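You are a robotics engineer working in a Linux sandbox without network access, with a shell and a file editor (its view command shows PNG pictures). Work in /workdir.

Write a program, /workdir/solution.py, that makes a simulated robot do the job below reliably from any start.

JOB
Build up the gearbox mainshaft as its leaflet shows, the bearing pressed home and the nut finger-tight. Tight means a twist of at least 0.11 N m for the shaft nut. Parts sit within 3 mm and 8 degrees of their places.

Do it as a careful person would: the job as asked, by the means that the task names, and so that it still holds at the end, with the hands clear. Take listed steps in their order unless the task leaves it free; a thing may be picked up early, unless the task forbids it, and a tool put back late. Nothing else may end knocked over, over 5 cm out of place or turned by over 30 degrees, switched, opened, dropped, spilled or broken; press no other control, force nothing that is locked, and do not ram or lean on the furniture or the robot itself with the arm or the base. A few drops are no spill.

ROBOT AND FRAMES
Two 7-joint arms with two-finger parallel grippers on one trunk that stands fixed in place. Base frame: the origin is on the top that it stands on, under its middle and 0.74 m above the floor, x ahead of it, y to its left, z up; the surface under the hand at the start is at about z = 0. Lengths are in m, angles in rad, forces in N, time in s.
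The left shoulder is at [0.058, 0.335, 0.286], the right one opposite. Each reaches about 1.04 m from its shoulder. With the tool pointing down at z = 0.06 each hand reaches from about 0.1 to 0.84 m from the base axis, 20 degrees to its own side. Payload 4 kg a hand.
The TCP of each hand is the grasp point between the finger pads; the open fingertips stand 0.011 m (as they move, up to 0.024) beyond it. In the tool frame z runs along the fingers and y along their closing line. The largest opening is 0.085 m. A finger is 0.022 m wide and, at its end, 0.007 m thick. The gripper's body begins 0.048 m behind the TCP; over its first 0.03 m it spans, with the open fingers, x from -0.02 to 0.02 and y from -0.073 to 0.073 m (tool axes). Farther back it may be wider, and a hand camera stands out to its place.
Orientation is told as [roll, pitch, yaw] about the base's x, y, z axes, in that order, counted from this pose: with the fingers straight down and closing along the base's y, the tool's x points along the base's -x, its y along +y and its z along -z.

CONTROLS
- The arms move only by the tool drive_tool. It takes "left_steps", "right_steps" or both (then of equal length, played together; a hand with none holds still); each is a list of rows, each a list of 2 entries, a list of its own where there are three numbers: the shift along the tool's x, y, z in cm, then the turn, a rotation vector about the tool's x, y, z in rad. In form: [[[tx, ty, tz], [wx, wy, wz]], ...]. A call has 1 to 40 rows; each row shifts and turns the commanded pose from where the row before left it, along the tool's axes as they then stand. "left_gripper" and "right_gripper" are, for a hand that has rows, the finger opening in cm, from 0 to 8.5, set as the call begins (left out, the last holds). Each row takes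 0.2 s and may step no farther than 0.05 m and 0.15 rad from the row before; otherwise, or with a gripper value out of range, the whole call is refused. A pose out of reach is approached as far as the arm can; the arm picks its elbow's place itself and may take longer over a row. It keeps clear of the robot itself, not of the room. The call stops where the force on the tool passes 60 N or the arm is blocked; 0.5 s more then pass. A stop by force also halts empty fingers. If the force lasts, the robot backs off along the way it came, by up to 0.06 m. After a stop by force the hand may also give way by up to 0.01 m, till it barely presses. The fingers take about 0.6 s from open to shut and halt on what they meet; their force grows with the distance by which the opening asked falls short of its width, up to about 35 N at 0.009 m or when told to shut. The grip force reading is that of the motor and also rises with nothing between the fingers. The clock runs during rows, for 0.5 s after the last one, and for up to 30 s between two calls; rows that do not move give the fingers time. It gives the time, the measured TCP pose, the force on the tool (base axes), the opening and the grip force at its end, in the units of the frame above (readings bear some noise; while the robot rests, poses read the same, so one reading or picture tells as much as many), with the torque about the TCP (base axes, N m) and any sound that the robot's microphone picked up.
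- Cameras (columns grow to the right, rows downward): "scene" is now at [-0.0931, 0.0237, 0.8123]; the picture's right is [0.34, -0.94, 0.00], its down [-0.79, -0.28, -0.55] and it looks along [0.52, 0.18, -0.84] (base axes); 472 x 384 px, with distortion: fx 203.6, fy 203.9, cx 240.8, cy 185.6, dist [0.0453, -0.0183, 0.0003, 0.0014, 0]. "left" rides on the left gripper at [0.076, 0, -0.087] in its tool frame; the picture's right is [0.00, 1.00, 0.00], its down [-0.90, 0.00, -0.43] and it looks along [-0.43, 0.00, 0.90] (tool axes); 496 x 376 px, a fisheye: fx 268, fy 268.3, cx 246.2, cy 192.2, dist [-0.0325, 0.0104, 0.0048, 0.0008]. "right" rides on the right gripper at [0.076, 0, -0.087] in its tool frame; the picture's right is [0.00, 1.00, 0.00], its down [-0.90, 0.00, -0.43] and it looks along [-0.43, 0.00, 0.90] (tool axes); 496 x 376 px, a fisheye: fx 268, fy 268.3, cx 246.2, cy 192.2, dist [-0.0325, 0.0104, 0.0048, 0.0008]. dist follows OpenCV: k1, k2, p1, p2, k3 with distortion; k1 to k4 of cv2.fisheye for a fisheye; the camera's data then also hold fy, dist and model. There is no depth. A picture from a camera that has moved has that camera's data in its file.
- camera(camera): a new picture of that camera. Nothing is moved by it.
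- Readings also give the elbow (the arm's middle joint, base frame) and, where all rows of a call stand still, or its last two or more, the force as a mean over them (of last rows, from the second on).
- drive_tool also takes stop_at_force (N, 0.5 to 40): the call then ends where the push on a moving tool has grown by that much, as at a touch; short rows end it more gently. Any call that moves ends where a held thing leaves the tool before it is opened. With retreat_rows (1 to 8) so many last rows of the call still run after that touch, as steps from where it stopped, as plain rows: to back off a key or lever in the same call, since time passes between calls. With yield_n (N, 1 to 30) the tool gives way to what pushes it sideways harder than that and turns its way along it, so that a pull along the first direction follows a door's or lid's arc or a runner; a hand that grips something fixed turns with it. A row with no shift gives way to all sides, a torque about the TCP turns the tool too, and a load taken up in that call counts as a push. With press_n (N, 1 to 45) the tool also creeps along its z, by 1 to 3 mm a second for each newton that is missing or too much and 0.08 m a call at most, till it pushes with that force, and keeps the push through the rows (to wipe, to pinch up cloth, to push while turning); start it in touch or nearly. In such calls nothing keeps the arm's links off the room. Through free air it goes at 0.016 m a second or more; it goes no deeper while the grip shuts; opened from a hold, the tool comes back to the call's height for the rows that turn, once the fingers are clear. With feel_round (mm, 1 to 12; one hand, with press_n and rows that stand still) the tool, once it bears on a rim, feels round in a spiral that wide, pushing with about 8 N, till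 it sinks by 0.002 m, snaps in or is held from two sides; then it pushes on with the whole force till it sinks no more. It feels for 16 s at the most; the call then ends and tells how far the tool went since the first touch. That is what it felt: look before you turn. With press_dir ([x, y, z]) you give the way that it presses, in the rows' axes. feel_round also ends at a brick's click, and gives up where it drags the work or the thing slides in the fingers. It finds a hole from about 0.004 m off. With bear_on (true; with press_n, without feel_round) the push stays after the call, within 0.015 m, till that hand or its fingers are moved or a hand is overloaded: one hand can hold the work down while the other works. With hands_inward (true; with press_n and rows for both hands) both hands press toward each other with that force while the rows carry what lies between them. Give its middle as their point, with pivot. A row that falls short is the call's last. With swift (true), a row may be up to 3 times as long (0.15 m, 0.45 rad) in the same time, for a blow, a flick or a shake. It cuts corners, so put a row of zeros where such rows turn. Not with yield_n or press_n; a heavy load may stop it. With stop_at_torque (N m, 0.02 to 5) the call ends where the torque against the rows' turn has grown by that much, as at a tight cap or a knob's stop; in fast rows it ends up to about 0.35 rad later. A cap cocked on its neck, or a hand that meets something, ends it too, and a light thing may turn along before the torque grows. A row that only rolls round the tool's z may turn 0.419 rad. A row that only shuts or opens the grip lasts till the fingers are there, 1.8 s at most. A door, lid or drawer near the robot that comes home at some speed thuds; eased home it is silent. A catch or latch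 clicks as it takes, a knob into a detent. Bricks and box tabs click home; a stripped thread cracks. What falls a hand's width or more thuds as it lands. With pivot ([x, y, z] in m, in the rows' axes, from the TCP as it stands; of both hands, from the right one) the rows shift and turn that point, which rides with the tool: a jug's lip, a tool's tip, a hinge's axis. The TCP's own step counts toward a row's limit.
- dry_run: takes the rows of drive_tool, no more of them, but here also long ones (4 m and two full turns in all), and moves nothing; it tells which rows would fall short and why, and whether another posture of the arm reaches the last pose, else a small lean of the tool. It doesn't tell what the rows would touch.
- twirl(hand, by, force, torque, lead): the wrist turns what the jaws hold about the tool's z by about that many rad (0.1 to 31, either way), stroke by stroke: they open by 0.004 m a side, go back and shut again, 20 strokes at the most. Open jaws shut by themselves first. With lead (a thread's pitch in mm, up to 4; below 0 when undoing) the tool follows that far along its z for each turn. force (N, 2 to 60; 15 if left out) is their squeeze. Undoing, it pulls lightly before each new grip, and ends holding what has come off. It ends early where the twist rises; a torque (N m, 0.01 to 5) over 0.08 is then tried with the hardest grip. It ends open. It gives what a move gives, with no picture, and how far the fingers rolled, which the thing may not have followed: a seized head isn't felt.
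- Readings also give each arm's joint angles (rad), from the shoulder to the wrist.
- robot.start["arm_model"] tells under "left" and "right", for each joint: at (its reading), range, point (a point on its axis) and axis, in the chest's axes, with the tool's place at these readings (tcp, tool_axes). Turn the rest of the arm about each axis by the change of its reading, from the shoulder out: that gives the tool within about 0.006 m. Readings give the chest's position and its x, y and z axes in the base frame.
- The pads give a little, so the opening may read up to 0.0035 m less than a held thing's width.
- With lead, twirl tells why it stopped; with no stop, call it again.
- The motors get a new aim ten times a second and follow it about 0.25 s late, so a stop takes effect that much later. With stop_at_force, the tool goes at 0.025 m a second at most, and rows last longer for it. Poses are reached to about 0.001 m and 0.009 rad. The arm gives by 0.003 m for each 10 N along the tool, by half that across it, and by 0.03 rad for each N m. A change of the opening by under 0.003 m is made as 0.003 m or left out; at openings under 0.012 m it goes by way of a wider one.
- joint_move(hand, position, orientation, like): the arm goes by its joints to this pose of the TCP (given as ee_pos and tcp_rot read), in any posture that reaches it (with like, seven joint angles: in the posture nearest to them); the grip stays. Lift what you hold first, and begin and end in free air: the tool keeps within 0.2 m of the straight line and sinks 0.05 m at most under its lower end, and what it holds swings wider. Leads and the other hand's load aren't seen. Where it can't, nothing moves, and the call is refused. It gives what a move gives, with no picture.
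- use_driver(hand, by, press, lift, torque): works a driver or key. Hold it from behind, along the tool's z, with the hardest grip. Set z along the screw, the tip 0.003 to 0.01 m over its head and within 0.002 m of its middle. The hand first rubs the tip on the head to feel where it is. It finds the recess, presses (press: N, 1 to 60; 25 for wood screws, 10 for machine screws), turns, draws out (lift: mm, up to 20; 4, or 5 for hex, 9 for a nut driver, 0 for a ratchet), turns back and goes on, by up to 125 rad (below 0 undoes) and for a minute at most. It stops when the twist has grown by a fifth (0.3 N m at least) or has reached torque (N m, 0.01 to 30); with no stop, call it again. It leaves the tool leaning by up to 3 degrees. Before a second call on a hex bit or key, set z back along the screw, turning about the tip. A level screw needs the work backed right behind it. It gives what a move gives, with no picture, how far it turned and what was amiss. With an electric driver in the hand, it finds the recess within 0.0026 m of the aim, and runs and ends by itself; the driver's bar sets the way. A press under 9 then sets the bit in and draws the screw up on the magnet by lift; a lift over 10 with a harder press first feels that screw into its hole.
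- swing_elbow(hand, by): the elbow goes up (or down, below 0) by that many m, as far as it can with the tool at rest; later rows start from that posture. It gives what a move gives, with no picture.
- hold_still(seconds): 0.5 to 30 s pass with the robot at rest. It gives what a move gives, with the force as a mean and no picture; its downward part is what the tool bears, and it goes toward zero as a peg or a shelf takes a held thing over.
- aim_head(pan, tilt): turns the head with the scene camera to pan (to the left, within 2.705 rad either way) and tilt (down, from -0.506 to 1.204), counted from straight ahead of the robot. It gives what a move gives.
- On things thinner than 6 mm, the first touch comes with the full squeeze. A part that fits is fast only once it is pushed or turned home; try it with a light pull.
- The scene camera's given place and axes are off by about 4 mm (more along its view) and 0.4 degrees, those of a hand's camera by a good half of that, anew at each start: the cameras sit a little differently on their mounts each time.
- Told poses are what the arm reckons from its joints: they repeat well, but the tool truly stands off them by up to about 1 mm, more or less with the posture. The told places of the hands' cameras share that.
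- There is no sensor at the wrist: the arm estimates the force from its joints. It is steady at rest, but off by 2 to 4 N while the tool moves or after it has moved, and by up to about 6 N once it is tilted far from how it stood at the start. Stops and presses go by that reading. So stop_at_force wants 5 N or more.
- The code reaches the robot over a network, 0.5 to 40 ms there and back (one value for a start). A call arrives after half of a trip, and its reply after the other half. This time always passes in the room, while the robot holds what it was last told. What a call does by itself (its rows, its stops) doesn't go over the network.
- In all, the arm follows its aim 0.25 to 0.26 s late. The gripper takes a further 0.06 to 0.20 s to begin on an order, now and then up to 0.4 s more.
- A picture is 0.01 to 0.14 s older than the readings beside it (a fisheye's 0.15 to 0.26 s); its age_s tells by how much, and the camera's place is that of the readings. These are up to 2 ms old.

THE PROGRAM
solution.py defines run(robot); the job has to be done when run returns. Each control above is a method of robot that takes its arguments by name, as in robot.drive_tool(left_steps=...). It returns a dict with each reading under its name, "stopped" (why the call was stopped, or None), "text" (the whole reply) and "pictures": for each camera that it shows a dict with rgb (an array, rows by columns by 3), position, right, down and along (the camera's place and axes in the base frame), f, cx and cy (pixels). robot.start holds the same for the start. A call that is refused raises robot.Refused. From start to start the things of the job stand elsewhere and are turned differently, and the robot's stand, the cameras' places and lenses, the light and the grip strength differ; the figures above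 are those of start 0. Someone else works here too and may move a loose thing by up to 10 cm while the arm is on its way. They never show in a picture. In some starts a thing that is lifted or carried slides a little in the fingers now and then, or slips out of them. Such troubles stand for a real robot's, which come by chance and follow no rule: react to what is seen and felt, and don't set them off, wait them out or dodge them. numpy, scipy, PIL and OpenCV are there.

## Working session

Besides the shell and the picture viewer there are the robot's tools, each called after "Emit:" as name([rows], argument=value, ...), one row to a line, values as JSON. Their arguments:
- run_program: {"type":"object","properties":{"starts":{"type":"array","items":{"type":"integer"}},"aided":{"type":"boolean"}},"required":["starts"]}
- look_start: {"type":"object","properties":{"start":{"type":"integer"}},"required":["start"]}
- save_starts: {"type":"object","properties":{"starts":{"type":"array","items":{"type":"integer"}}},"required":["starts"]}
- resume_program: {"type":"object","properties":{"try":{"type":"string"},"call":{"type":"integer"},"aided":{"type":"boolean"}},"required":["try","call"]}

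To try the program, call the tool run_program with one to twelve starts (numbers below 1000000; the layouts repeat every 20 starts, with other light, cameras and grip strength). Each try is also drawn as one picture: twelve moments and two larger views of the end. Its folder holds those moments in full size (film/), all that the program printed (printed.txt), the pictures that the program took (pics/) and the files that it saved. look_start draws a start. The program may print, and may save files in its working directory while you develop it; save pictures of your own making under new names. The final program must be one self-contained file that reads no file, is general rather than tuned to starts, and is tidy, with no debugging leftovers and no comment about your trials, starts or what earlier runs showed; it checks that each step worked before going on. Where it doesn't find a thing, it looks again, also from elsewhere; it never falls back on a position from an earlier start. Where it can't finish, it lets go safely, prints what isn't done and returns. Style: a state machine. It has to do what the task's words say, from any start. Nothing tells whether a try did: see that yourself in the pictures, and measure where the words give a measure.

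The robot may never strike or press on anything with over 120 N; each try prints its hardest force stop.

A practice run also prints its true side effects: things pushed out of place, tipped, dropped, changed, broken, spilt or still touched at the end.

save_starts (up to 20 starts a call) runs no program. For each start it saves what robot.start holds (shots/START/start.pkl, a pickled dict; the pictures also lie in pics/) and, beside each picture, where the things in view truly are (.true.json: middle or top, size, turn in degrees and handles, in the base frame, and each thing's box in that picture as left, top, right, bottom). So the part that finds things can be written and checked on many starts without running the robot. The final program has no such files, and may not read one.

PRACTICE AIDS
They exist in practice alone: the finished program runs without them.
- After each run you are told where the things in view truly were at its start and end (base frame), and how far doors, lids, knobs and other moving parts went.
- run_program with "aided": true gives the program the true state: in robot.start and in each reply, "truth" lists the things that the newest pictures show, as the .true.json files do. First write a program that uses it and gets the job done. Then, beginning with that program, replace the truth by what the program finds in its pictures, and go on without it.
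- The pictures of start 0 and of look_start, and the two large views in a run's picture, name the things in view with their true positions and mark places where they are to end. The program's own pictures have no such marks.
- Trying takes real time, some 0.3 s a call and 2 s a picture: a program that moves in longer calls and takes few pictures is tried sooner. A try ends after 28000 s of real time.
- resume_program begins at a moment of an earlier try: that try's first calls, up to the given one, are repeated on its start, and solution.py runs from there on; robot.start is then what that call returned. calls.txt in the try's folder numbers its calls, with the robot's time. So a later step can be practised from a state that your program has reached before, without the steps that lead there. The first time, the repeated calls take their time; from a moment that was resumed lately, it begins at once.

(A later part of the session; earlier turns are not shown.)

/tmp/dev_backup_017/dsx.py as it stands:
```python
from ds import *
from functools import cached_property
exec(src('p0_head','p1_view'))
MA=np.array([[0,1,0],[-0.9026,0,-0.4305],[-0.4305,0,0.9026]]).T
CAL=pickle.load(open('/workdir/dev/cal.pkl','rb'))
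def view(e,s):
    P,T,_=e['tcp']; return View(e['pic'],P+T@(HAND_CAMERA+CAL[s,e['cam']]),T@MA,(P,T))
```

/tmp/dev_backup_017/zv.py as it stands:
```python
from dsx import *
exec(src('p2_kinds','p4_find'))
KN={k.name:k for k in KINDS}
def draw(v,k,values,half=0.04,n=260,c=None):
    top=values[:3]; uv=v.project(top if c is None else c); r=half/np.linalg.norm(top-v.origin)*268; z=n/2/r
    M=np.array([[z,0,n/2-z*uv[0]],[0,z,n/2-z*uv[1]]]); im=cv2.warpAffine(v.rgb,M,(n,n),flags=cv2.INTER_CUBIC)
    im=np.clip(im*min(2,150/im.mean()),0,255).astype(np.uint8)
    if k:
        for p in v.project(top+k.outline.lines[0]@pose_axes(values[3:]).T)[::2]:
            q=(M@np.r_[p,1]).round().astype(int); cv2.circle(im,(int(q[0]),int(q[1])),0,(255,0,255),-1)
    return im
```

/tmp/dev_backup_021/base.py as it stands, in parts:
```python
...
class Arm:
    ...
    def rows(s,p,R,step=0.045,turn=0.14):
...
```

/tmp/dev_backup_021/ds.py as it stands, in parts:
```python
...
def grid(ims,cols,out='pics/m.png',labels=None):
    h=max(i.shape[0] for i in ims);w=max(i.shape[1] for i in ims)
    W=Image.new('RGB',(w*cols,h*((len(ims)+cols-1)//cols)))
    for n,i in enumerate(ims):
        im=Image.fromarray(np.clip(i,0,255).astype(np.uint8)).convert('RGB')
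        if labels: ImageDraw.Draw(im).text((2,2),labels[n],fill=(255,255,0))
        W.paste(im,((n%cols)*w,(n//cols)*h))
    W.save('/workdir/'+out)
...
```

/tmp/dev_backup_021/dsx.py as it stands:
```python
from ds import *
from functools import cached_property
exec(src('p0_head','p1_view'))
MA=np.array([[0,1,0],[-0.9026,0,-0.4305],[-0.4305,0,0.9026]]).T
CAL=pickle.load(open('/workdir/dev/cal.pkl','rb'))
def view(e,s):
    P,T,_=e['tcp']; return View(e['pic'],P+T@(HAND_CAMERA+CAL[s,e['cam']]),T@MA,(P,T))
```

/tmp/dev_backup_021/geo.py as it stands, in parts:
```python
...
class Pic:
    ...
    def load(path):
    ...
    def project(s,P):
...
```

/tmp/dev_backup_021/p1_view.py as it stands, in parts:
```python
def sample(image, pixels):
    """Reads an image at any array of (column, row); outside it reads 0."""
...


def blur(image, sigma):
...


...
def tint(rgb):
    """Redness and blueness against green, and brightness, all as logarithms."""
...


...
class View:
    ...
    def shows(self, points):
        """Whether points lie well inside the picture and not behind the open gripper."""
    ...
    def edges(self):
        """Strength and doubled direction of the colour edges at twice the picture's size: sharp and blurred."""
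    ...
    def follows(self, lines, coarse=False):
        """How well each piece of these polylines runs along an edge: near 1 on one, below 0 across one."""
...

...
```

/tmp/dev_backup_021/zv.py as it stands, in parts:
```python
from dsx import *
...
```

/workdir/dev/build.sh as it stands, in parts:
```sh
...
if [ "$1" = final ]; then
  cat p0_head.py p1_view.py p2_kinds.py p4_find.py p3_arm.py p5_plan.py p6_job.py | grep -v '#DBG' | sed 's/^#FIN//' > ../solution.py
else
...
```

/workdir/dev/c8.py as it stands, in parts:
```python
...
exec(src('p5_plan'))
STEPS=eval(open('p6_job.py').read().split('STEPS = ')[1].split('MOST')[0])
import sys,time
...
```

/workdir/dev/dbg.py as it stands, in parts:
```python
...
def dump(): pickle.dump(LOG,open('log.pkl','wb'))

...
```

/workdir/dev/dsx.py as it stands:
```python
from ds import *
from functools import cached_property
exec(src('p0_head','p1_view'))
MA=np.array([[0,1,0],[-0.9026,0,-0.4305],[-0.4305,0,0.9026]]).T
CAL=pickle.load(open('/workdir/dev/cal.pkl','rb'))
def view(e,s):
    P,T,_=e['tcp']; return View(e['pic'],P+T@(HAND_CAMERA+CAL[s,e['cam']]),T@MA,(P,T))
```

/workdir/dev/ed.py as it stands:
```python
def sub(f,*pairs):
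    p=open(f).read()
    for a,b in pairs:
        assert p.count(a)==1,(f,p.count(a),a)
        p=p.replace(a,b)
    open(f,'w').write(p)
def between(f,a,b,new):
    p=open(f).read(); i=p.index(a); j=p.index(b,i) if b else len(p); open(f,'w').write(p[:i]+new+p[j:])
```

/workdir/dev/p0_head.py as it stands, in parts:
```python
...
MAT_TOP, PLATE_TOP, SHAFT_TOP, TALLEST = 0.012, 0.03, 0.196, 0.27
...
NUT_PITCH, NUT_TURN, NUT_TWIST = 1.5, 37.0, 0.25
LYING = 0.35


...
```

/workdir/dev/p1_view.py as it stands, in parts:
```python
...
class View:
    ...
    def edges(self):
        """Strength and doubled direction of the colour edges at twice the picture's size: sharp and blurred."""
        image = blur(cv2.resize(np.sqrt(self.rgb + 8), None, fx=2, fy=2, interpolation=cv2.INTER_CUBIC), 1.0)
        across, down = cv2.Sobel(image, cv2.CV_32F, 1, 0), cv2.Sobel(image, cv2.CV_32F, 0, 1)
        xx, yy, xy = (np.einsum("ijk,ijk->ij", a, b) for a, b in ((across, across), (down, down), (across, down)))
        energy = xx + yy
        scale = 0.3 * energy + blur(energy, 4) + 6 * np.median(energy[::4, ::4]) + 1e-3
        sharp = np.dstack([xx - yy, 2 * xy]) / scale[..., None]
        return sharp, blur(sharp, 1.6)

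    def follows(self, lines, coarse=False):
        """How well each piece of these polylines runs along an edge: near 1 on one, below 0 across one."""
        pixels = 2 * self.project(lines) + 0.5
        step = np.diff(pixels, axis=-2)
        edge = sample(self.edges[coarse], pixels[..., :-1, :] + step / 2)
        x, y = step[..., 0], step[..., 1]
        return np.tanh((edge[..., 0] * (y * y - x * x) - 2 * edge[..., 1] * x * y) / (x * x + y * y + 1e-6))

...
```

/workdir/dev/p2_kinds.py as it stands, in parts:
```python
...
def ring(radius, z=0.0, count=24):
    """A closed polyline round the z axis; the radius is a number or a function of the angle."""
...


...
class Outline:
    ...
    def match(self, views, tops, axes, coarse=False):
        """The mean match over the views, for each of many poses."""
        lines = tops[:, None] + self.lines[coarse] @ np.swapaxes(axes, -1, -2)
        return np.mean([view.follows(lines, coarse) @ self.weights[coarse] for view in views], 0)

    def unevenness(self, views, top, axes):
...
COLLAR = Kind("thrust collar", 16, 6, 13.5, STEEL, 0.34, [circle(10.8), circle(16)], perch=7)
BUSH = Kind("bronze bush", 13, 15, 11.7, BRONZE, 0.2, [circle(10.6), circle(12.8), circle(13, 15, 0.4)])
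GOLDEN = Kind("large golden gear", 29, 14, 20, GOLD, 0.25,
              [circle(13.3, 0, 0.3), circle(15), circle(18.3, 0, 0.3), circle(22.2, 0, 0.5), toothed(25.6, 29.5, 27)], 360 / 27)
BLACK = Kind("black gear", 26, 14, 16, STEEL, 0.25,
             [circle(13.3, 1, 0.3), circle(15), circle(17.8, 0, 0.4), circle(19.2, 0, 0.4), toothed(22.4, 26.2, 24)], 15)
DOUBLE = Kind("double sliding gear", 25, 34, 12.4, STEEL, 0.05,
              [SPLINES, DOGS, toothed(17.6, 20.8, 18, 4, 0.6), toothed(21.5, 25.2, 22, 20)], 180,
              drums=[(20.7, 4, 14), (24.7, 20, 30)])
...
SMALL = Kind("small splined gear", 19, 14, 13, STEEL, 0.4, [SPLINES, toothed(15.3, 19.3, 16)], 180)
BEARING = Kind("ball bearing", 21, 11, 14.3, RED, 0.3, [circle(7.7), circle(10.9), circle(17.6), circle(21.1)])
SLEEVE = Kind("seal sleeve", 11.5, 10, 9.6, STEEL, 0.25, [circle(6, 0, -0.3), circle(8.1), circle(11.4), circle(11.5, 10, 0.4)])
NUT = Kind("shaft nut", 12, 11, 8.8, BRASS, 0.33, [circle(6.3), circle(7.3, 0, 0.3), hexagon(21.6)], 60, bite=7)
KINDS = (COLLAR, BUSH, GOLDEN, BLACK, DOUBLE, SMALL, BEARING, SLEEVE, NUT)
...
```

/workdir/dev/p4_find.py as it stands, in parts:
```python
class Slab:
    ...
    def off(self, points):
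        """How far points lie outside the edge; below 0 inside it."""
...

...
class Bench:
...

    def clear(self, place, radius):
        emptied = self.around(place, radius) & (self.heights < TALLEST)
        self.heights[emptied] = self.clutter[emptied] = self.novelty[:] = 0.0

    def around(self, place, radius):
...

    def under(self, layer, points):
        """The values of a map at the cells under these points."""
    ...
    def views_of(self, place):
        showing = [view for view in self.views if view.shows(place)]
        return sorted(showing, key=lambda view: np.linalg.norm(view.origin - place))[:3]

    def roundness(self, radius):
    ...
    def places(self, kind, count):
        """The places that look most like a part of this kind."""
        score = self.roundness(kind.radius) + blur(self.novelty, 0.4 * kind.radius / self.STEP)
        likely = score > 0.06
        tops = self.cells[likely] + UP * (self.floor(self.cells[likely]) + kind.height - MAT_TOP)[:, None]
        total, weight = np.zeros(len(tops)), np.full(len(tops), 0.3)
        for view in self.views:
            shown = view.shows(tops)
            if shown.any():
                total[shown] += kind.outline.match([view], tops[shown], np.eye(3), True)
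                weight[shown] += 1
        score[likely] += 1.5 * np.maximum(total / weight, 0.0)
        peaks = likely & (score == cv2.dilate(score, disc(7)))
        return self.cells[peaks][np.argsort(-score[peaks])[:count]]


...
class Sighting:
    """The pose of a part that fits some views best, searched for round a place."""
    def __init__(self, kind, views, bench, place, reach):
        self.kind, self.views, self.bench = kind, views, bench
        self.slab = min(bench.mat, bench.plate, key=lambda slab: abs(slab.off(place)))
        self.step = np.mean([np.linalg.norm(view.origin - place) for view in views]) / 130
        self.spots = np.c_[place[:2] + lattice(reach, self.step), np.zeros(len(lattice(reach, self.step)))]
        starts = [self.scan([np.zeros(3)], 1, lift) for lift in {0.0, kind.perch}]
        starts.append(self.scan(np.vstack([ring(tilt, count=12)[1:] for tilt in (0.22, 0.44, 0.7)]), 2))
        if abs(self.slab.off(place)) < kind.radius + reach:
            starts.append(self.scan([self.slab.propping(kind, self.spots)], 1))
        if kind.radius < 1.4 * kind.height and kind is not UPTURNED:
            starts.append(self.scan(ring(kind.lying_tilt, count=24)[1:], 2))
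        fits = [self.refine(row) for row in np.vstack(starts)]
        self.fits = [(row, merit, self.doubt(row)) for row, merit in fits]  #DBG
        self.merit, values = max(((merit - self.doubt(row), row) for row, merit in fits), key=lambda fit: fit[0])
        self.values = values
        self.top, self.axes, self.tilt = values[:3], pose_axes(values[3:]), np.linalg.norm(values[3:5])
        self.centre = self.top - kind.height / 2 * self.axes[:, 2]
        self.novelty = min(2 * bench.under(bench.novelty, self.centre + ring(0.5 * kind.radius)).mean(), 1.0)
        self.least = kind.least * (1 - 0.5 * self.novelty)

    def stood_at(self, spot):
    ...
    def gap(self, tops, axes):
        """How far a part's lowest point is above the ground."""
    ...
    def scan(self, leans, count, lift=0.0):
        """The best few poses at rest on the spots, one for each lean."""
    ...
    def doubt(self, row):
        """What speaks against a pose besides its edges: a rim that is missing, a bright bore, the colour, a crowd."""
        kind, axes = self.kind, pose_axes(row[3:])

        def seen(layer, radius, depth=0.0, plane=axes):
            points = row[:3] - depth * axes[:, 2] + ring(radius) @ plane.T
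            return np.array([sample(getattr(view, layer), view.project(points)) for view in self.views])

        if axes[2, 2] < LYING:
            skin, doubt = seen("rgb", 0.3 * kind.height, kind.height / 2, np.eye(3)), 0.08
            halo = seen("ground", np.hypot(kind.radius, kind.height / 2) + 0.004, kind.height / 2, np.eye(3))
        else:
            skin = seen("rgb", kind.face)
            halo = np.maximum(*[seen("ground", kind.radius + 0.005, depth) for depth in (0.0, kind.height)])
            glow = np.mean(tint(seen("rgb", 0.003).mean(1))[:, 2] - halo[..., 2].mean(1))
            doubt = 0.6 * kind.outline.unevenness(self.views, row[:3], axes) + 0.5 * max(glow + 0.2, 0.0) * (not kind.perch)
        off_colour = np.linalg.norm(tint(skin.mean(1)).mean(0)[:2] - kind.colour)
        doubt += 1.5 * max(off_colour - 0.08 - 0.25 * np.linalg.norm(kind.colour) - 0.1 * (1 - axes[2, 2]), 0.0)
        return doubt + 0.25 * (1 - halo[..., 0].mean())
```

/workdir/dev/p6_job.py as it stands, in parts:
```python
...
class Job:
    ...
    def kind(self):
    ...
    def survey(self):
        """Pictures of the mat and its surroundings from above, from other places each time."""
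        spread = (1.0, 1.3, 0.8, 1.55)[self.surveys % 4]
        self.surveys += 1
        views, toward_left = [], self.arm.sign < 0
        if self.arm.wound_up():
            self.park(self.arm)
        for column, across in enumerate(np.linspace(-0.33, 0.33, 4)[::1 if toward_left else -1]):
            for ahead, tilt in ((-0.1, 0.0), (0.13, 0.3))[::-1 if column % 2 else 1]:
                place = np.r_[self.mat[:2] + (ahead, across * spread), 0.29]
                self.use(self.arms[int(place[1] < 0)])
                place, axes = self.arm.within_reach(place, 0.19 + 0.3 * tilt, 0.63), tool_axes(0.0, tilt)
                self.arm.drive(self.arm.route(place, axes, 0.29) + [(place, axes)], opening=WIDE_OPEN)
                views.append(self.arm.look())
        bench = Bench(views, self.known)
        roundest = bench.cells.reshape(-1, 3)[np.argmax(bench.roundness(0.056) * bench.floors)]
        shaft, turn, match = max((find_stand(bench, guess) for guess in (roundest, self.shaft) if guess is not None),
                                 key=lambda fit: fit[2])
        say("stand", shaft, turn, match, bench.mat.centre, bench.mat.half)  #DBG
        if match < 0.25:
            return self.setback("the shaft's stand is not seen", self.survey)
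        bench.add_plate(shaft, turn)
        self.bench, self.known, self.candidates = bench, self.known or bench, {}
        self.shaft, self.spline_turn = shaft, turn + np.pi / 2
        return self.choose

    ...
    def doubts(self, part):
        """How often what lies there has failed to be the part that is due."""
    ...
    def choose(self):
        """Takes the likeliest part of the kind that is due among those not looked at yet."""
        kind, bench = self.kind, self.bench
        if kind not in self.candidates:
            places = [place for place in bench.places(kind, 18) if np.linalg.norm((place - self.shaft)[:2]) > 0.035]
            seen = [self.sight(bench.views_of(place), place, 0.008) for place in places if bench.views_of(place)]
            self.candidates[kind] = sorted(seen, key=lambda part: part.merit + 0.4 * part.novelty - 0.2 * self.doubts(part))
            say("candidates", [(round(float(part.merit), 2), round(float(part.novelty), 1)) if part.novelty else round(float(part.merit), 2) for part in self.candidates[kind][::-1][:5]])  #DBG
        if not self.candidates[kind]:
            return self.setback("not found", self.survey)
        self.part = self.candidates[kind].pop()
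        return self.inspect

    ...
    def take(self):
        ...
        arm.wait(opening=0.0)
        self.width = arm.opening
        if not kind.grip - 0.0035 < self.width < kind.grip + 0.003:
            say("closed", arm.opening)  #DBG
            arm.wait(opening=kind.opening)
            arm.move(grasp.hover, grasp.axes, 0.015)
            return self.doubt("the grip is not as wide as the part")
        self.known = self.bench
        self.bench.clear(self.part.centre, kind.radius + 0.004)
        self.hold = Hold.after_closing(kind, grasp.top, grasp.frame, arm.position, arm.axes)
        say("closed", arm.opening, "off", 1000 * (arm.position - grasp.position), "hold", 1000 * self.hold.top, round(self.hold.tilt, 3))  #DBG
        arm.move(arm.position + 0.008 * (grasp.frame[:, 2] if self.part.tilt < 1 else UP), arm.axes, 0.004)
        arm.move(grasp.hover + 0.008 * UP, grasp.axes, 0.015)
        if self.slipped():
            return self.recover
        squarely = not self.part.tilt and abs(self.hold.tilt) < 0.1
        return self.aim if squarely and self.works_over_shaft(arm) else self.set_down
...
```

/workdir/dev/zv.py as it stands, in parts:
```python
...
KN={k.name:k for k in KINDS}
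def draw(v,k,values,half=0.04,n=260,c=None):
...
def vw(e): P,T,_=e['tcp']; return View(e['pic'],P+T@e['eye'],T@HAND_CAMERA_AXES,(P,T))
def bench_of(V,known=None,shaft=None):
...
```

View /workdir/pics/m.png

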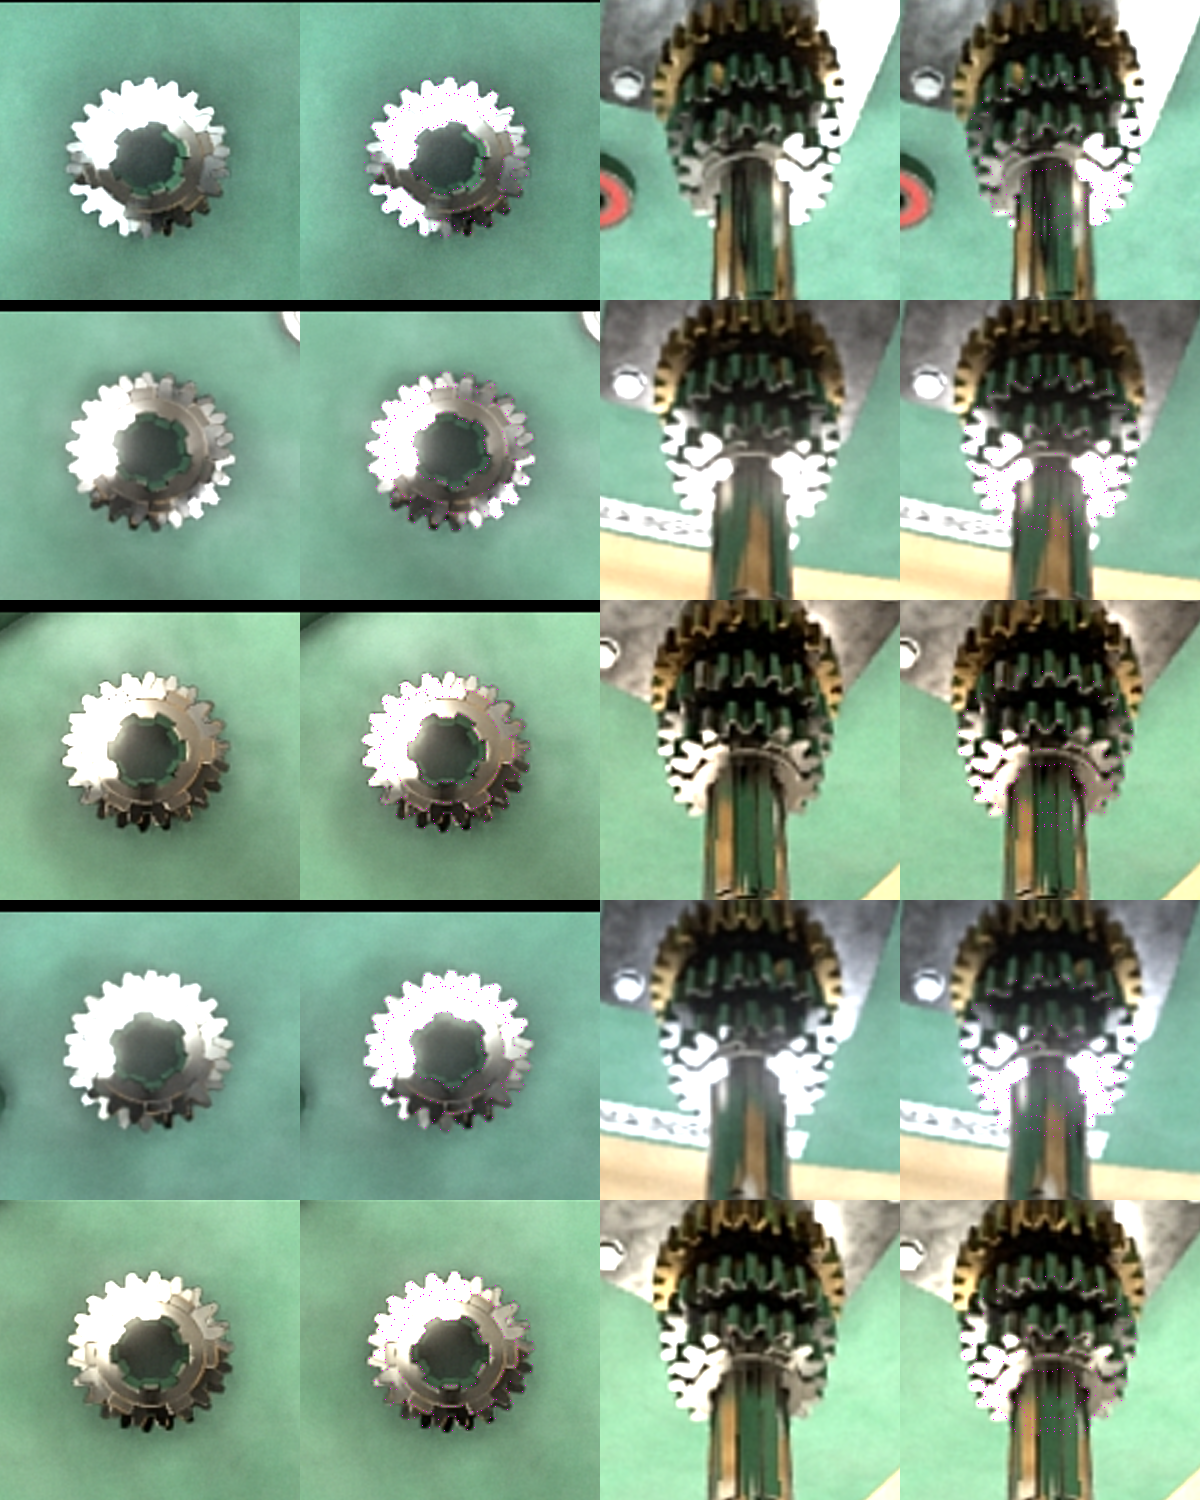

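```bash
cd /workdir/dev; export OMP_NUM_THREADS=1 OPENBLAS_NUM_THREADS=1; cat > e1.py <<'EOF'
from ed import *
sub('p1_view.py',('''        sharp = np.dstack([xx - yy, 2 * xy]) / scale[..., None]
        return sharp, blur(sharp, 1.6)''','''        sharp = np.dstack([xx - yy, 2 * xy]) * (EDGE_UNIT / scale[..., None])
        return np.int16(sharp), np.int16(blur(sharp, 1.6))'''),
('edge = sample(self.edges[coarse], pixels[..., :-1, :] + step / 2)','edge = sample(self.edges[coarse], pixels[..., :-1, :] + step / 2) / np.float32(EDGE_UNIT)'))
sub('p0_head.py',('LYING = 0.35\n','LYING, EDGE_UNIT = 0.35, 4096\n'))
sub('p2_kinds.py',('''        lines = tops[:, None] + self.lines[coarse] @ np.swapaxes(axes, -1, -2)
        return np.mean([view.follows(lines, coarse) @ self.weights[coarse] for view in views], 0)
''','''        axes, matches = np.broadcast_to(axes, (len(tops), 3, 3)), []
        for batch in (slice(first, first + 200) for first in range(0, len(tops), 200)):
            lines = tops[batch, None] + self.lines[coarse] @ np.swapaxes(axes[batch], 1, 2)
            matches.append(np.mean([view.follows(lines, coarse) @ self.weights[coarse] for view in views], 0))
        return np.concatenate(matches)
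'''))
sub('p6_job.py',('''        views, toward_left = [], self.arm.sign < 0
''','''        views, toward_left = [], self.arm.sign < 0
        self.bench and self.bench.views.clear()
'''))
EOF
python3 e1.py; python3 w2.py
```

```text
start 0 0 0.0 173
bench 64 115 3.3 232
places 92 147 3.9 275
places 92 99 4.8 275
sight 92 94 6.7 275
[np.float64(0.468), np.float64(0.137), np.float64(0.008), np.float64(0.088), np.float64(0.02)]
eye 92 152 6.8 278
cl 96 112 6.8 278
cost 96 118 6.9 278
shaft 96 102 22.8 278
```

```bash
cd /workdir/dev; export OMP_NUM_THREADS=1 OPENBLAS_NUM_THREADS=1; cat > w3.py <<'EOF'
from zv import *
import sys,time
from multiprocessing import Pool
cv2.setNumThreads(1)
ORDER=[COLLAR,BUSH,GOLDEN,COLLAR,DOUBLE,COLLAR,BUSH,BLACK,SMALL,COLLAR,BEARING,SLEEVE,NUT]
def job(a):
    d,first=a
    L=log(d); S=[]
    for e in L:
        if e['state'].startswith('survey'):
            if not S or len(S[-1])==8: S.append([])
            S[-1].append(e)
    out=[]; known=None; prev=None
    for n,E in enumerate([E for E in S if len(E)==8]):
        if n and E[0].get('step')!=prev[1]: known=prev[0]
        if n and known is None: known=prev[0]
        B=bench_of([vw(e) for e in E],known)
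        if d.startswith('020') and n: kinds={KN[e['t']['name']] for e in L if e['state']=='close' and (e['t']['tilt']>3 or e['t']['centre'][2]>0.031)}
        else: kinds=[ORDER[E[0]['step']]] if n else KINDS if first else []
        for k in kinds:
            T={tuple(t['centre']):t for e in E for t in e['truth'] if t['name']==k.name and not(np.linalg.norm(np.array(t['centre'][:2])-B.tip[:2])<0.01 and t['centre'][2]>0.05)}
            T=list(T.values()); rows=[]
            for r,p in enumerate(B.places(k,24)):
                if np.linalg.norm((p-B.tip)[:2])<0.035 or not B.views_of(p): continue
                q=Sighting(k,B.views_of(p),B,p,0.008); m=B.around(q.centre,k.radius)
                rows.append(dict(r=r,merit=q.merit,nov=q.novelty,off=B.mat.off(q.centre),tall=np.median(B.heights[m]) if m.any() else 0.3,nv=len(q.views),tilt=np.degrees(q.tilt),c=q.centre,true=any(np.linalg.norm((q.centre-t['centre'])[:2])<0.012 for t in T)))
            out.append(dict(d=d,n=n,kind=k.name,rows=rows,T=T,offs=[B.mat.off(np.array(t['centre'])) for t in T]))
        B.views=[]; prev=(B,E[0].get('step'))
    return out
if __name__=='__main__':
    D=[os.path.basename(os.path.dirname(f)) for p in ('023','022','019','018','020') for f in sorted(glob.glob(f'/workdir/runs/{p}*/log.pkl'))]; seen=set(); A=[]
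    for d in D:
        l=int(d.split('start')[1])%20; A.append((d,l not in seen)); seen.add(l)
    t0=time.time()
    with Pool(2) as P: R=sum(P.map(job,A,1),[])
    pickle.dump(R,open('rank.pkl','wb')); print(len(R),sorted(seen),time.time()-t0)
EOF
python3 w3.py
```

```text
Still running in the background as job /tmp/bash_jobs.1000/5b5057bef9de (pid 29554).
```

```bash
cd /workdir/dev; cat /tmp/bash_jobs.1000/5b5057bef9de/std*; cat > w4.py <<'EOF'
import pickle,numpy as np
R=pickle.load(open('rank.pkl','rb'))
F=[o for o in R if o['n']==0]
print('offs at start',np.sort(np.concatenate([o['offs'] for o in F]))[::-1][:14].round(3))
for o in F:
    rows=sorted(o['rows'],key=lambda r:-r['merit']); idx=[i for i,r in enumerate(rows) if r['true']]
    need=len(o['T'])
    if idx[:need]!=list(range(need)): print(o['d'],o['kind'],need,[(i,rows[i]['r'],round(float(rows[i]['merit']),2),round(float(rows[i]['off']),2),round(float(rows[i]['tall']),2)) for i in idx],'| false',[(round(float(r['merit']),2),round(float(r['off']),2),round(float(r['tall']),2)) for r in rows if not r['true']][:2])
print('later')
for o in R:
    if o['n']:
        rows=sorted(o['rows'],key=lambda r:-r['merit']-0.4*r['nov']); idx=[i for i,r in enumerate(rows) if r['true']]
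        f=lambda r:'m%.2f n%.1f o%.2f h%.2f t%d'%(r['merit'],r['nov'],r['off'],r['tall'],r['tilt'])
        if not idx or idx[0] or rows[0]['merit']<0.2: print(o['d'][4:],o['n'],o['kind'][-7:],len(o['T']),[(i,f(rows[i])) for i in idx][:2],'| F',[f(r) for r in rows if not r['true']][:2])
EOF
python3 w4.py
```

```text
229 [0, 1, 2, 3, 4, 5, 6, 7, 8, 9, 10, 11, 12, 13, 14, 15, 16, 17, 18, 19] 867.9885306358337
offs at start [0.136 0.132 0.105 0.096 0.081 0.077 0.074 0.064 0.06  0.049 0.049 0.048
 0.045 0.039]
023_start130 seal sleeve 1 [(2, 1, 0.24, 0.08, 0.02)] | false [(0.33, -0.13, 0.03), (0.26, -0.03, 0.03)]
022_start101 shaft nut 1 [(12, 20, 0.11, 0.14, 0.0)] | false [(0.4, -0.06, 0.03), (0.26, 0.12, 0.03)]
022_start112 large golden gear 1 [(1, 0, 0.12, 0.01, 0.03)] | false [(0.13, 0.04, 0.02), (0.03, 0.18, 0.03)]
022_start115 double sliding gear 1 [(1, 5, 0.08, 0.02, 0.05)] | false [(0.14, -0.02, 0.05), (0.07, 0.1, 0.07)]
022_start117 bronze bush 2 [(0, 2, 0.45, -0.01, 0.05), (2, 13, 0.23, -0.02, 0.07)] | false [(0.27, -0.03, 0.03), (0.17, 0.16, 0.03)]
022_start118 seal sleeve 1 [(14, 7, 0.07, 0.13, 0.03)] | false [(0.26, -0.03, 0.05), (0.25, -0.03, 0.05)]
019_start80 seal sleeve 1 [(8, 13, 0.11, 0.0, 0.03)] | false [(0.26, 0.16, 0.03), (0.24, -0.06, 0.03)]
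019_start83 double sliding gear 1 [(1, 0, 0.11, 0.02, 0.05)] | false [(0.12, 0.1, 0.07), (0.06, 0.02, 0.03)]
019_start89 double sliding gear 1 [(2, 7, 0.07, -0.03, 0.07), (6, 16, -0.05, -0.03, 0.05)] | false [(0.12, 0.34, 0.07), (0.08, 0.1, 0.07)]
018_start65 thrust collar 4 [(0, 0, 0.84, -0.08, 0.03), (1, 4, 0.68, -0.04, 0.03), (2, 1, 0.65, -0.04, 0.05), (4, 5, 0.33, -0.03, 0.27)] | false [(0.34, -0.11, 0.05), (0.3, -0.04, 0.03)]
018_start65 seal sleeve 1 [(3, 0, 0.17, 0.1, 0.02)] | false [(0.23, -0.03, 0.05), (0.22, -0.03, 0.05)]
018_start67 bronze bush 2 [(0, 3, 0.48, 0.04, 0.03), (2, 10, 0.2, 0.02, 0.03)] | false [(0.31, 0.06, 0.0), (0.17, -0.03, 0.05)]
018_start68 double sliding gear 1 [(1, 0, 0.07, -0.06, 0.05)] | false [(0.11, -0.11, 0.05), (0.05, 0.1, 0.07)]
later
start130 4  sleeve 1 [(13, 'm0.24 n0.0 o0.08 h0.02 t0')] | F ['m0.22 n1.0 o0.39 h0.27 t84', 'm0.08 n1.0 o0.40 h0.03 t43']
start130 5  sleeve 1 [(10, 'm0.27 n0.0 o0.07 h0.02 t0')] | F ['m0.05 n1.0 o0.38 h0.05 t35', 'm0.08 n0.9 o0.38 h0.03 t33']
start130 6  sleeve 1 [(8, 'm0.24 n0.0 o0.08 h0.02 t0')] | F ['m-0.03 n1.0 o0.24 h0.27 t89', 'm0.37 n0.0 o-0.13 h0.05 t0']
start130 7  sleeve 1 [(2, 'm0.27 n0.0 o0.08 h0.02 t89')] | F ['m-0.08 n1.0 o0.28 h0.27 t90', 'm0.28 n0.0 o-0.13 h0.05 t0']
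start131 2  collar 1 [(1, 'm0.46 n0.0 o-0.03 h0.05 t0')] | F ['m0.12 n1.0 o0.43 h0.27 t20', 'm-0.08 n1.0 o0.27 h0.27 t31']
start82 1 ng gear 1 [(0, 'm0.16 n1.0 o-0.08 h0.05 t0')] | F ['m-0.05 n0.5 o-0.11 h0.12 t103', 'm-0.06 n0.5 o-0.12 h0.12 t103']
start83 3 ng gear 1 [(0, 'm0.19 n1.0 o-0.09 h0.07 t0')] | F ['m-0.01 n1.0 o0.35 h0.09 t104', 'm-0.12 n0.9 o0.26 h0.27 t103']
start83 4 ed gear 1 [(2, 'm0.49 n0.0 o-0.13 h0.05 t0')] | F ['m0.34 n1.0 o0.40 h0.27 t90', 'm0.20 n1.0 o0.39 h0.27 t89']
start96 2 ze bush 1 [(1, 'm0.48 n0.0 o-0.06 h0.05 t0')] | F ['m0.25 n0.6 o0.10 h0.00 t26', 'm0.40 n0.1 o0.42 h0.14 t19']
start80 1 ck gear 1 [(0, 'm0.17 n1.0 o-0.13 h0.09 t30')] | F ['m-0.36 n1.0 o-0.12 h0.09 t0', 'm-0.43 n1.0 o-0.07 h0.27 t14']
start82 1 ng gear 1 [(1, 'm0.04 n1.0 o-0.05 h0.07 t104')] | F ['m0.06 n1.0 o-0.09 h0.27 t103', 'm0.02 n1.0 o-0.13 h0.02 t108']
start83 1 ed gear 1 [] | F ['m-0.16 n1.0 o-0.08 h0.07 t90', 'm-0.07 n0.5 o-0.12 h0.05 t89']
start89 1 ck gear 1 [(0, 'm-0.06 n1.0 o-0.12 h0.09 t27')] | F ['m-0.16 n1.0 o-0.08 h0.05 t54', 'm-0.17 n0.5 o-0.12 h0.09 t60']
start94 1 ze bush 2 [(1, 'm0.44 n0.0 o-0.11 h0.05 t0'), (2, 'm0.16 n0.5 o-0.13 h0.09 t10')] | F ['m0.08 n1.0 o-0.06 h0.00 t89', 'm0.23 n0.0 o0.02 h0.02 t0']
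start96 1 ck gear 1 [(0, 'm0.14 n1.0 o-0.12 h0.09 t31')] | F ['m0.05 n0.0 o-0.06 h0.05 t0', 'm-0.16 n0.5 o-0.10 h0.07 t0']
start96 1  sleeve 1 [(0, 'm0.13 n0.7 o-0.08 h0.03 t89')] | F ['m0.00 n1.0 o-0.08 h0.05 t52', 'm-0.14 n1.0 o-0.14 h0.07 t86']
```

```bash
cd /workdir/dev; export OMP_NUM_THREADS=1 OPENBLAS_NUM_THREADS=1; cat > w1.py <<'EOF'
from zv import *
R=pickle.load(open('rank.pkl','rb')); ims=[]
for d,kn in (('022_start101','shaft nut'),('022_start118','seal sleeve'),('019_start80','seal sleeve'),('018_start65','seal sleeve')):
    o=[o for o in R if o['d']==d and o['kind']==kn and o['n']==0][0]; print(d,o['T'][0]['centre'],o['T'][0]['tilt'])
    for r in sorted(o['rows'],key=lambda r:-r['merit']):
        print('   ',r['r'],'m%.2f o%.2f h%.2f t%d nv%d'%(r['merit'],r['off'],r['tall'],r['tilt'],r['nv']),r['c'].round(2),r['true'])
        if r['true']: break
    L=log(d); B=bench_of([vw(e) for e in L if e['state'].startswith('survey')][:8]); c=np.array(o['T'][0]['centre'])
    V=B.views_of(c); S=Sighting(KN[kn],V,B,c,0.008)
    row=[draw(v,None,S.values,0.06,240,c) for v in V]+[np.zeros((240,240,3))]*(3-len(V))
    i,j=((c[:2]-B.cells[0,0,:2])/B.STEP).astype(int); row.append(cv2.resize(255*B.clutter[i-30:i+30,j-30:j+30][::-1,::-1],(240,240))[...,None].repeat(3,2)); ims+=row
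    print([(round(float(m),2),round(float(dd),2),round(np.degrees(np.linalg.norm(r[3:5])))) for r,m,dd in S.fits])
grid(ims,4)
EOF
python3 w1.py
```

```text
022_start101 [0.533, 0.027, 0.006] 0
    0 m0.40 o-0.06 h0.03 t0 nv3 [0.34 0.34 0.02] False
    5 m0.26 o0.12 h0.03 t17 nv2 [0.32 0.64 0.01] False
    3 m0.24 o-0.04 h0.03 t89 nv3 [0.36 0.08 0.02] False
    12 m0.23 o0.18 h0.02 t0 nv1 [0.32 0.7  0.  ] False
    10 m0.22 o0.17 h0.03 t22 nv2 [0.2  0.69 0.01] False
    9 m0.21 o0.12 h0.03 t24 nv2 [0.2  0.64 0.01] False
    17 m0.21 o0.17 h0.03 t20 nv2 [0.26 0.69 0.01] False
    11 m0.17 o0.12 h0.03 t0 nv3 [0.26 0.64 0.01] False
    15 m0.15 o0.05 h0.12 t0 nv2 [ 0.19 -0.07  0.01] False
    7 m0.14 o-0.09 h0.03 t52 nv3 [0.31 0.12 0.02] False
    1 m0.12 o-0.04 h0.05 t90 nv3 [0.15 0.36 0.02] False
    13 m0.12 o0.15 h0.03 t29 nv3 [0.39 0.67 0.01] False
    20 m0.11 o0.14 h0.00 t0 nv3 [0.53 0.03 0.01] True
[(0.27, 0.16, 0), (0.21, 0.16, 7), (0.2, 0.17, 7), (0.05, 0.16, 90), (0.05, 0.16, 90)]
022_start118 [0.627, -0.192, 0.005] 0
    1 m0.26 o-0.03 h0.05 t89 nv3 [0.46 0.23 0.03] False
    5 m0.25 o-0.03 h0.05 t89 nv3 [0.46 0.17 0.02] False
    4 m0.24 o-0.03 h0.05 t90 nv3 [ 0.46 -0.17  0.02] False
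    2 m0.22 o-0.03 h0.05 t90 nv3 [ 0.46 -0.23  0.02] False
    8 m0.21 o-0.05 h0.05 t0 nv3 [0.37 0.22 0.02] False
    11 m0.19 o-0.07 h0.07 t0 nv3 [ 0.43 -0.11  0.02] False
    0 m0.18 o-0.06 h0.03 t0 nv3 [0.27 0.03 0.02] False
    16 m0.17 o0.16 h0.03 t104 nv1 [ 0.41 -0.43  0.01] False
    10 m0.14 o-0.08 h0.05 t0 nv3 [ 0.41 -0.19  0.02] False
    22 m0.14 o0.36 h0.03 t90 nv1 [ 0.31 -0.63  0.01] False
    9 m0.13 o-0.14 h0.05 t0 nv3 [0.35 0.13 0.02] False
    13 m0.11 o0.12 h0.03 t25 nv2 [0.41 0.39 0.01] False
    19 m0.08 o0.05 h0.12 t0 nv2 [ 0.29 -0.32  0.01] False
    20 m0.07 o0.26 h0.07 t109 nv1 [ 0.4  -0.53  0.01] False
    7 m0.07 o0.13 h0.03 t90 nv3 [ 0.63 -0.19  0.01] True
[(0.3, 0.25, 0), (0.27, 0.26, 20), (0.27, 0.26, 20), (0.2, 0.16, 90), (0.2, 0.16, 90)]
019_start80 [0.217, 0.224, 0.017] 0
    18 m0.26 o0.16 h0.03 t69 nv1 [ 0.42 -0.18  0.01] False
    1 m0.24 o-0.06 h0.03 t0 nv3 [0.27 0.22 0.02] False
    2 m0.23 o-0.04 h0.03 t90 nv3 [0.46 0.42 0.02] False
    4 m0.22 o-0.04 h0.03 t89 nv3 [0.46 0.08 0.02] False
    16 m0.18 o0.36 h0.03 t89 nv1 [ 0.32 -0.38  0.01] False
    7 m0.17 o-0.04 h0.03 t0 nv3 [0.38 0.48 0.02] False
    9 m0.14 o-0.05 h0.03 t0 nv3 [0.45 0.16 0.02] False
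    8 m0.12 o0.12 h0.03 t25 nv2 [0.41 0.64 0.01] False
    13 m0.11 o0.00 h0.03 t0 nv3 [0.22 0.23 0.02] True
[(0.35, 0.24, 0), (0.33, 0.24, 9), (0.33, 0.24, 9), (0.21, 0.27, 35), (0.21, 0.23, 90), (0.21, 0.23, 90)]
018_start65 [0.493, 0.01, 0.005] 0
    2 m0.23 o-0.03 h0.05 t89 nv3 [0.36 0.53 0.02] False
    1 m0.22 o-0.03 h0.05 t90 nv3 [0.36 0.07 0.02] False
    11 m0.21 o0.17 h0.03 t104 nv1 [ 0.32 -0.14  0.01] False
    0 m0.17 o0.10 h0.02 t90 nv3 [0.49 0.01 0.01] True
[(0.47, 0.37, 0), (0.41, 0.4, 22), (0.41, 0.4, 21), (0.37, 0.2, 90), (0.37, 0.19, 90)]
```

View /workdir/pics/m.png

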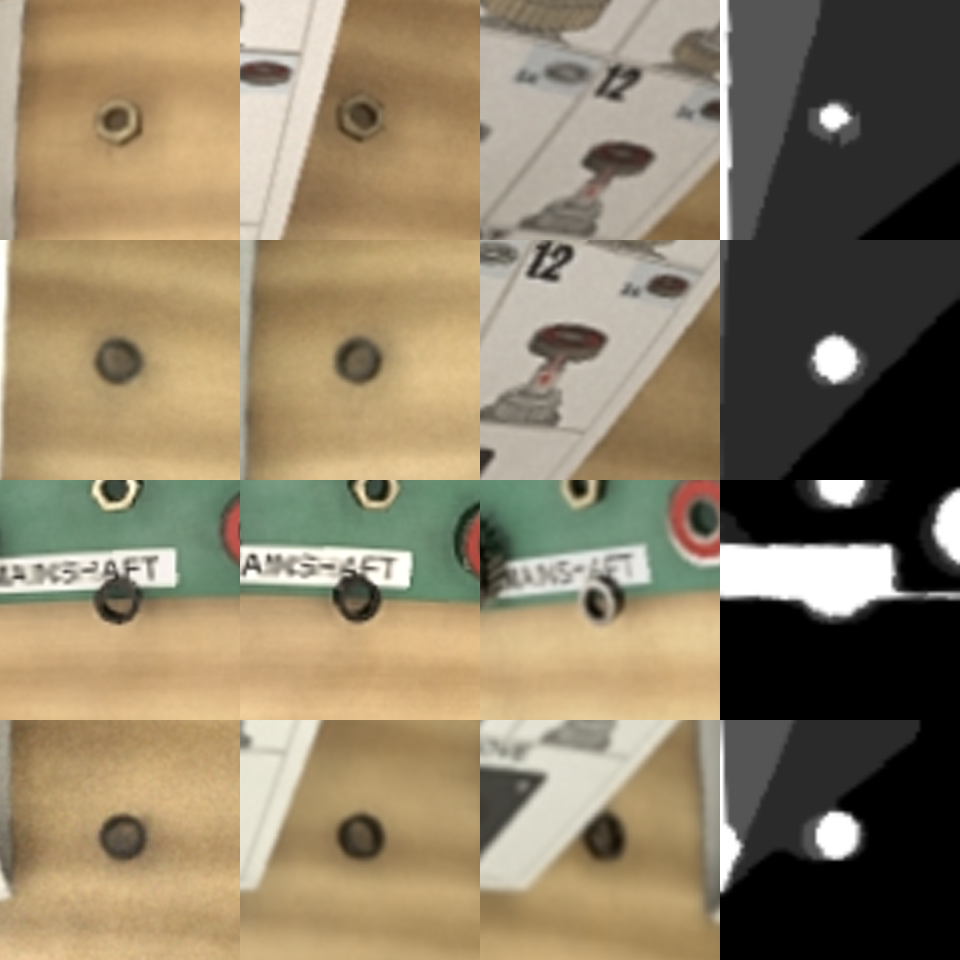

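```bash
cd /workdir/dev; export OMP_NUM_THREADS=1 OPENBLAS_NUM_THREADS=1; cat > e1.py <<'EOF'
from ed import *
sub('p4_find.py',
('''        showing = [view for view in self.views if view.shows(place)]
        return sorted(showing, key=lambda view: np.linalg.norm(view.origin - place))[:3]
''','''        """The nearest views of a place, without those in which something stands in the way."""
        showing = sorted((view for view in self.views if view.shows(place)), key=lambda view: np.linalg.norm(view.origin - place))
        around = place + np.vstack([ring(0.02), ring(0.035)])
        bare = [sample(view.ground, view.project(around))[:, 0].mean() for view in showing]
        return [view for view, share in zip(showing, bare) if share >= 0.7 * max(bare) - 0.1][:3]

    def remoteness(self, points):
        """A penalty for places far from the mat, where the parts of other kits lie."""
        return 3 * np.maximum(self.mat.off(points) - 0.15, 0.0)
'''),
('''    def clear(self, place, radius):
        emptied = self.around(place, radius) & (self.heights < TALLEST)
        self.heights[emptied] = self.clutter[emptied] = self.novelty[:] = 0.0
''','''    def remove(self, part):
        """Takes a part off the maps; a peg that it was perched on stays."""
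        emptied = self.around(part.centre, part.kind.radius + 0.004) & (self.heights < TALLEST)
        self.heights[emptied] = self.surveyed[emptied] = self.novelty[:] = 0
        self.clutter[emptied] = 0.5 * (part.gap(part.top[None], part.axes[None])[0] > 0.004)
'''),
('''0.4 * kind.radius / self.STEP)
        likely''','''0.4 * kind.radius / self.STEP)
        score -= self.remoteness(self.cells)
        likely'''),
('''        starts = [self.scan([np.zeros(3)], 1, lift)''','''        self.novelty = min(2 * bench.under(bench.novelty, place + ring(0.5 * kind.radius)).mean(), 1.0)
        self.least = kind.least * (1 - 0.5 * self.novelty)
        starts = [self.scan([np.zeros(3)], 1, lift)'''),
('''        self.novelty = min(2 * bench.under(bench.novelty, self.centre + ring(0.5 * kind.radius)).mean(), 1.0)
        self.least = kind.least * (1 - 0.5 * self.novelty)
''','''        self.promise = self.merit + 0.4 * self.novelty - bench.remoteness(self.centre)
'''),
('np.eye(3)), 0.08','np.eye(3)), 0.2 - 0.12 * self.novelty'),
('''        off_colour = np''','''        self.why = [doubt, locals().get("glow", 0), 1 - halo[..., 0].mean(), tint(skin.mean(1)).mean(0)[:2]]  #DBG
        off_colour = np'''))
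sub('p6_job.py',('self.bench.clear(self.part.centre, kind.radius + 0.004)','self.bench.remove(self.part)'),
('part.merit + 0.4 * part.novelty - 0.2 * self.doubts(part)','part.promise - 0.2 * self.doubts(part)'))
EOF
python3 e1.py; sed -i 's/^    print(\[(round(float(m)/    S.doubt(S.fits[0][0]); print(len(V),S.why)\n&/; s/^        print(.   .,r.*$/        pass/' w1.py; python3 w1.py
```

```text
022_start101 [0.533, 0.027, 0.006] 0
2 [np.float32(0.14450213), np.float32(-0.68556285), np.float32(0.0), array([ 0.1411, -0.2788], dtype=float32)]
[(0.37, 0.19, 0), (0.32, 0.18, 5), (0.32, 0.18, 5), (0.02, 0.2, 89), (0.01, 0.2, 91)]
022_start118 [0.627, -0.192, 0.005] 0
2 [np.float32(0.05255549), np.float32(-0.5221889), np.float32(0.0), array([ 0.1086, -0.2445], dtype=float32)]
[(0.48, 0.24, 0), (0.42, 0.26, 7), (0.42, 0.26, 8), (0.29, 0.24, 90), (0.29, 0.24, 90)]
019_start80 [0.217, 0.224, 0.017] 0
3 [np.float32(0.020331467), np.float32(-0.7432696), np.float32(0.53244793), array([ 0.0796, -0.1865], dtype=float32)]
[(0.35, 0.24, 0), (0.33, 0.24, 9), (0.33, 0.24, 9), (0.21, 0.27, 35), (0.21, 0.35, 90), (0.21, 0.35, 90)]
018_start65 [0.493, 0.01, 0.005] 0
2 [np.float32(0.047906492), np.float32(-0.5927334), np.float32(0.0), array([ 0.1507, -0.287 ], dtype=float32)]
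[(0.49, 0.32, 0), (0.43, 0.34, 5), (0.43, 0.32, 5), (0.3, 0.25, 90), (0.31, 0.25, 86)]
```

```bash
cd /workdir/dev; export OMP_NUM_THREADS=1 OPENBLAS_NUM_THREADS=1; cat > e1.py <<'EOF'
from ed import *
sub('p4_find.py',('''        self.why = [doubt, locals().get("glow", 0), 1 - halo[..., 0].mean(), tint(skin.mean(1)).mean(0)[:2]]  #DBG
''',''),
('''        doubt += 1.5 * max(off_colour - 0.08 - 0.25 * np.linalg.norm(kind.colour) - 0.1 * (1 - axes[2, 2]), 0.0)
''','''        allowed = 0.035 + 40 * self.step + 0.25 * np.linalg.norm(kind.colour) + 0.1 * (1 - axes[2, 2])
        doubt += 1.5 * max(off_colour - allowed, 0.0)
'''))
sub('w3.py',("else KINDS if first else []","else (COLLAR,BUSH,GOLDEN,DOUBLE,BLACK,SMALL,BEARING,SLEEVE,NUT) if first else []"),
("for r,p in enumerate(B.places(k,24)):","for r,p in enumerate(B.places(k,18) if n or k in (BUSH,DOUBLE,GOLDEN,SLEEVE,NUT) else []):"),
("rows.append(dict(r=r,","rows.append(dict(r=r,promise=q.promise,"),
("            out.append(dict(d=d,","""            for t in T if not n else []:
                m=B.around(np.array(t['centre']),k.radius+0.004)&(B.heights<TALLEST); B.heights[m]=B.surveyed[m]=0; B.clutter[m]=0.5*(t['foot_top_z'][0]>0.016 and t['tilt']<3)
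            if rows: out.append(dict(d=d,"""))
sub('w4.py',("-r['merit']-0.4*r['nov']","-r['promise']"),("key=lambda r:-r['merit'])","key=lambda r:-r['promise'])"))
EOF
python3 e1.py; timeout 570 python3 w3.py; python3 w4.py
```

```text
offs at start [0.136 0.132 0.105 0.096 0.081 0.077 0.074 0.064 0.06  0.049 0.049 0.048
 0.045 0.039]Traceback (most recent call last):
  File "/workdir/dev/w4.py", line 6, in <module>
    rows=sorted(o['rows'],key=lambda r:-r['promise']); idx=[i for i,r in enumerate(rows) if r['true']]
  File "/workdir/dev/w4.py", line 6, in <lambda>
    rows=sorted(o['rows'],key=lambda r:-r['promise']); idx=[i for i,r in enumerate(rows) if r['true']]
                                        ~^^^^^^^^^^^
KeyError: 'promise'
```

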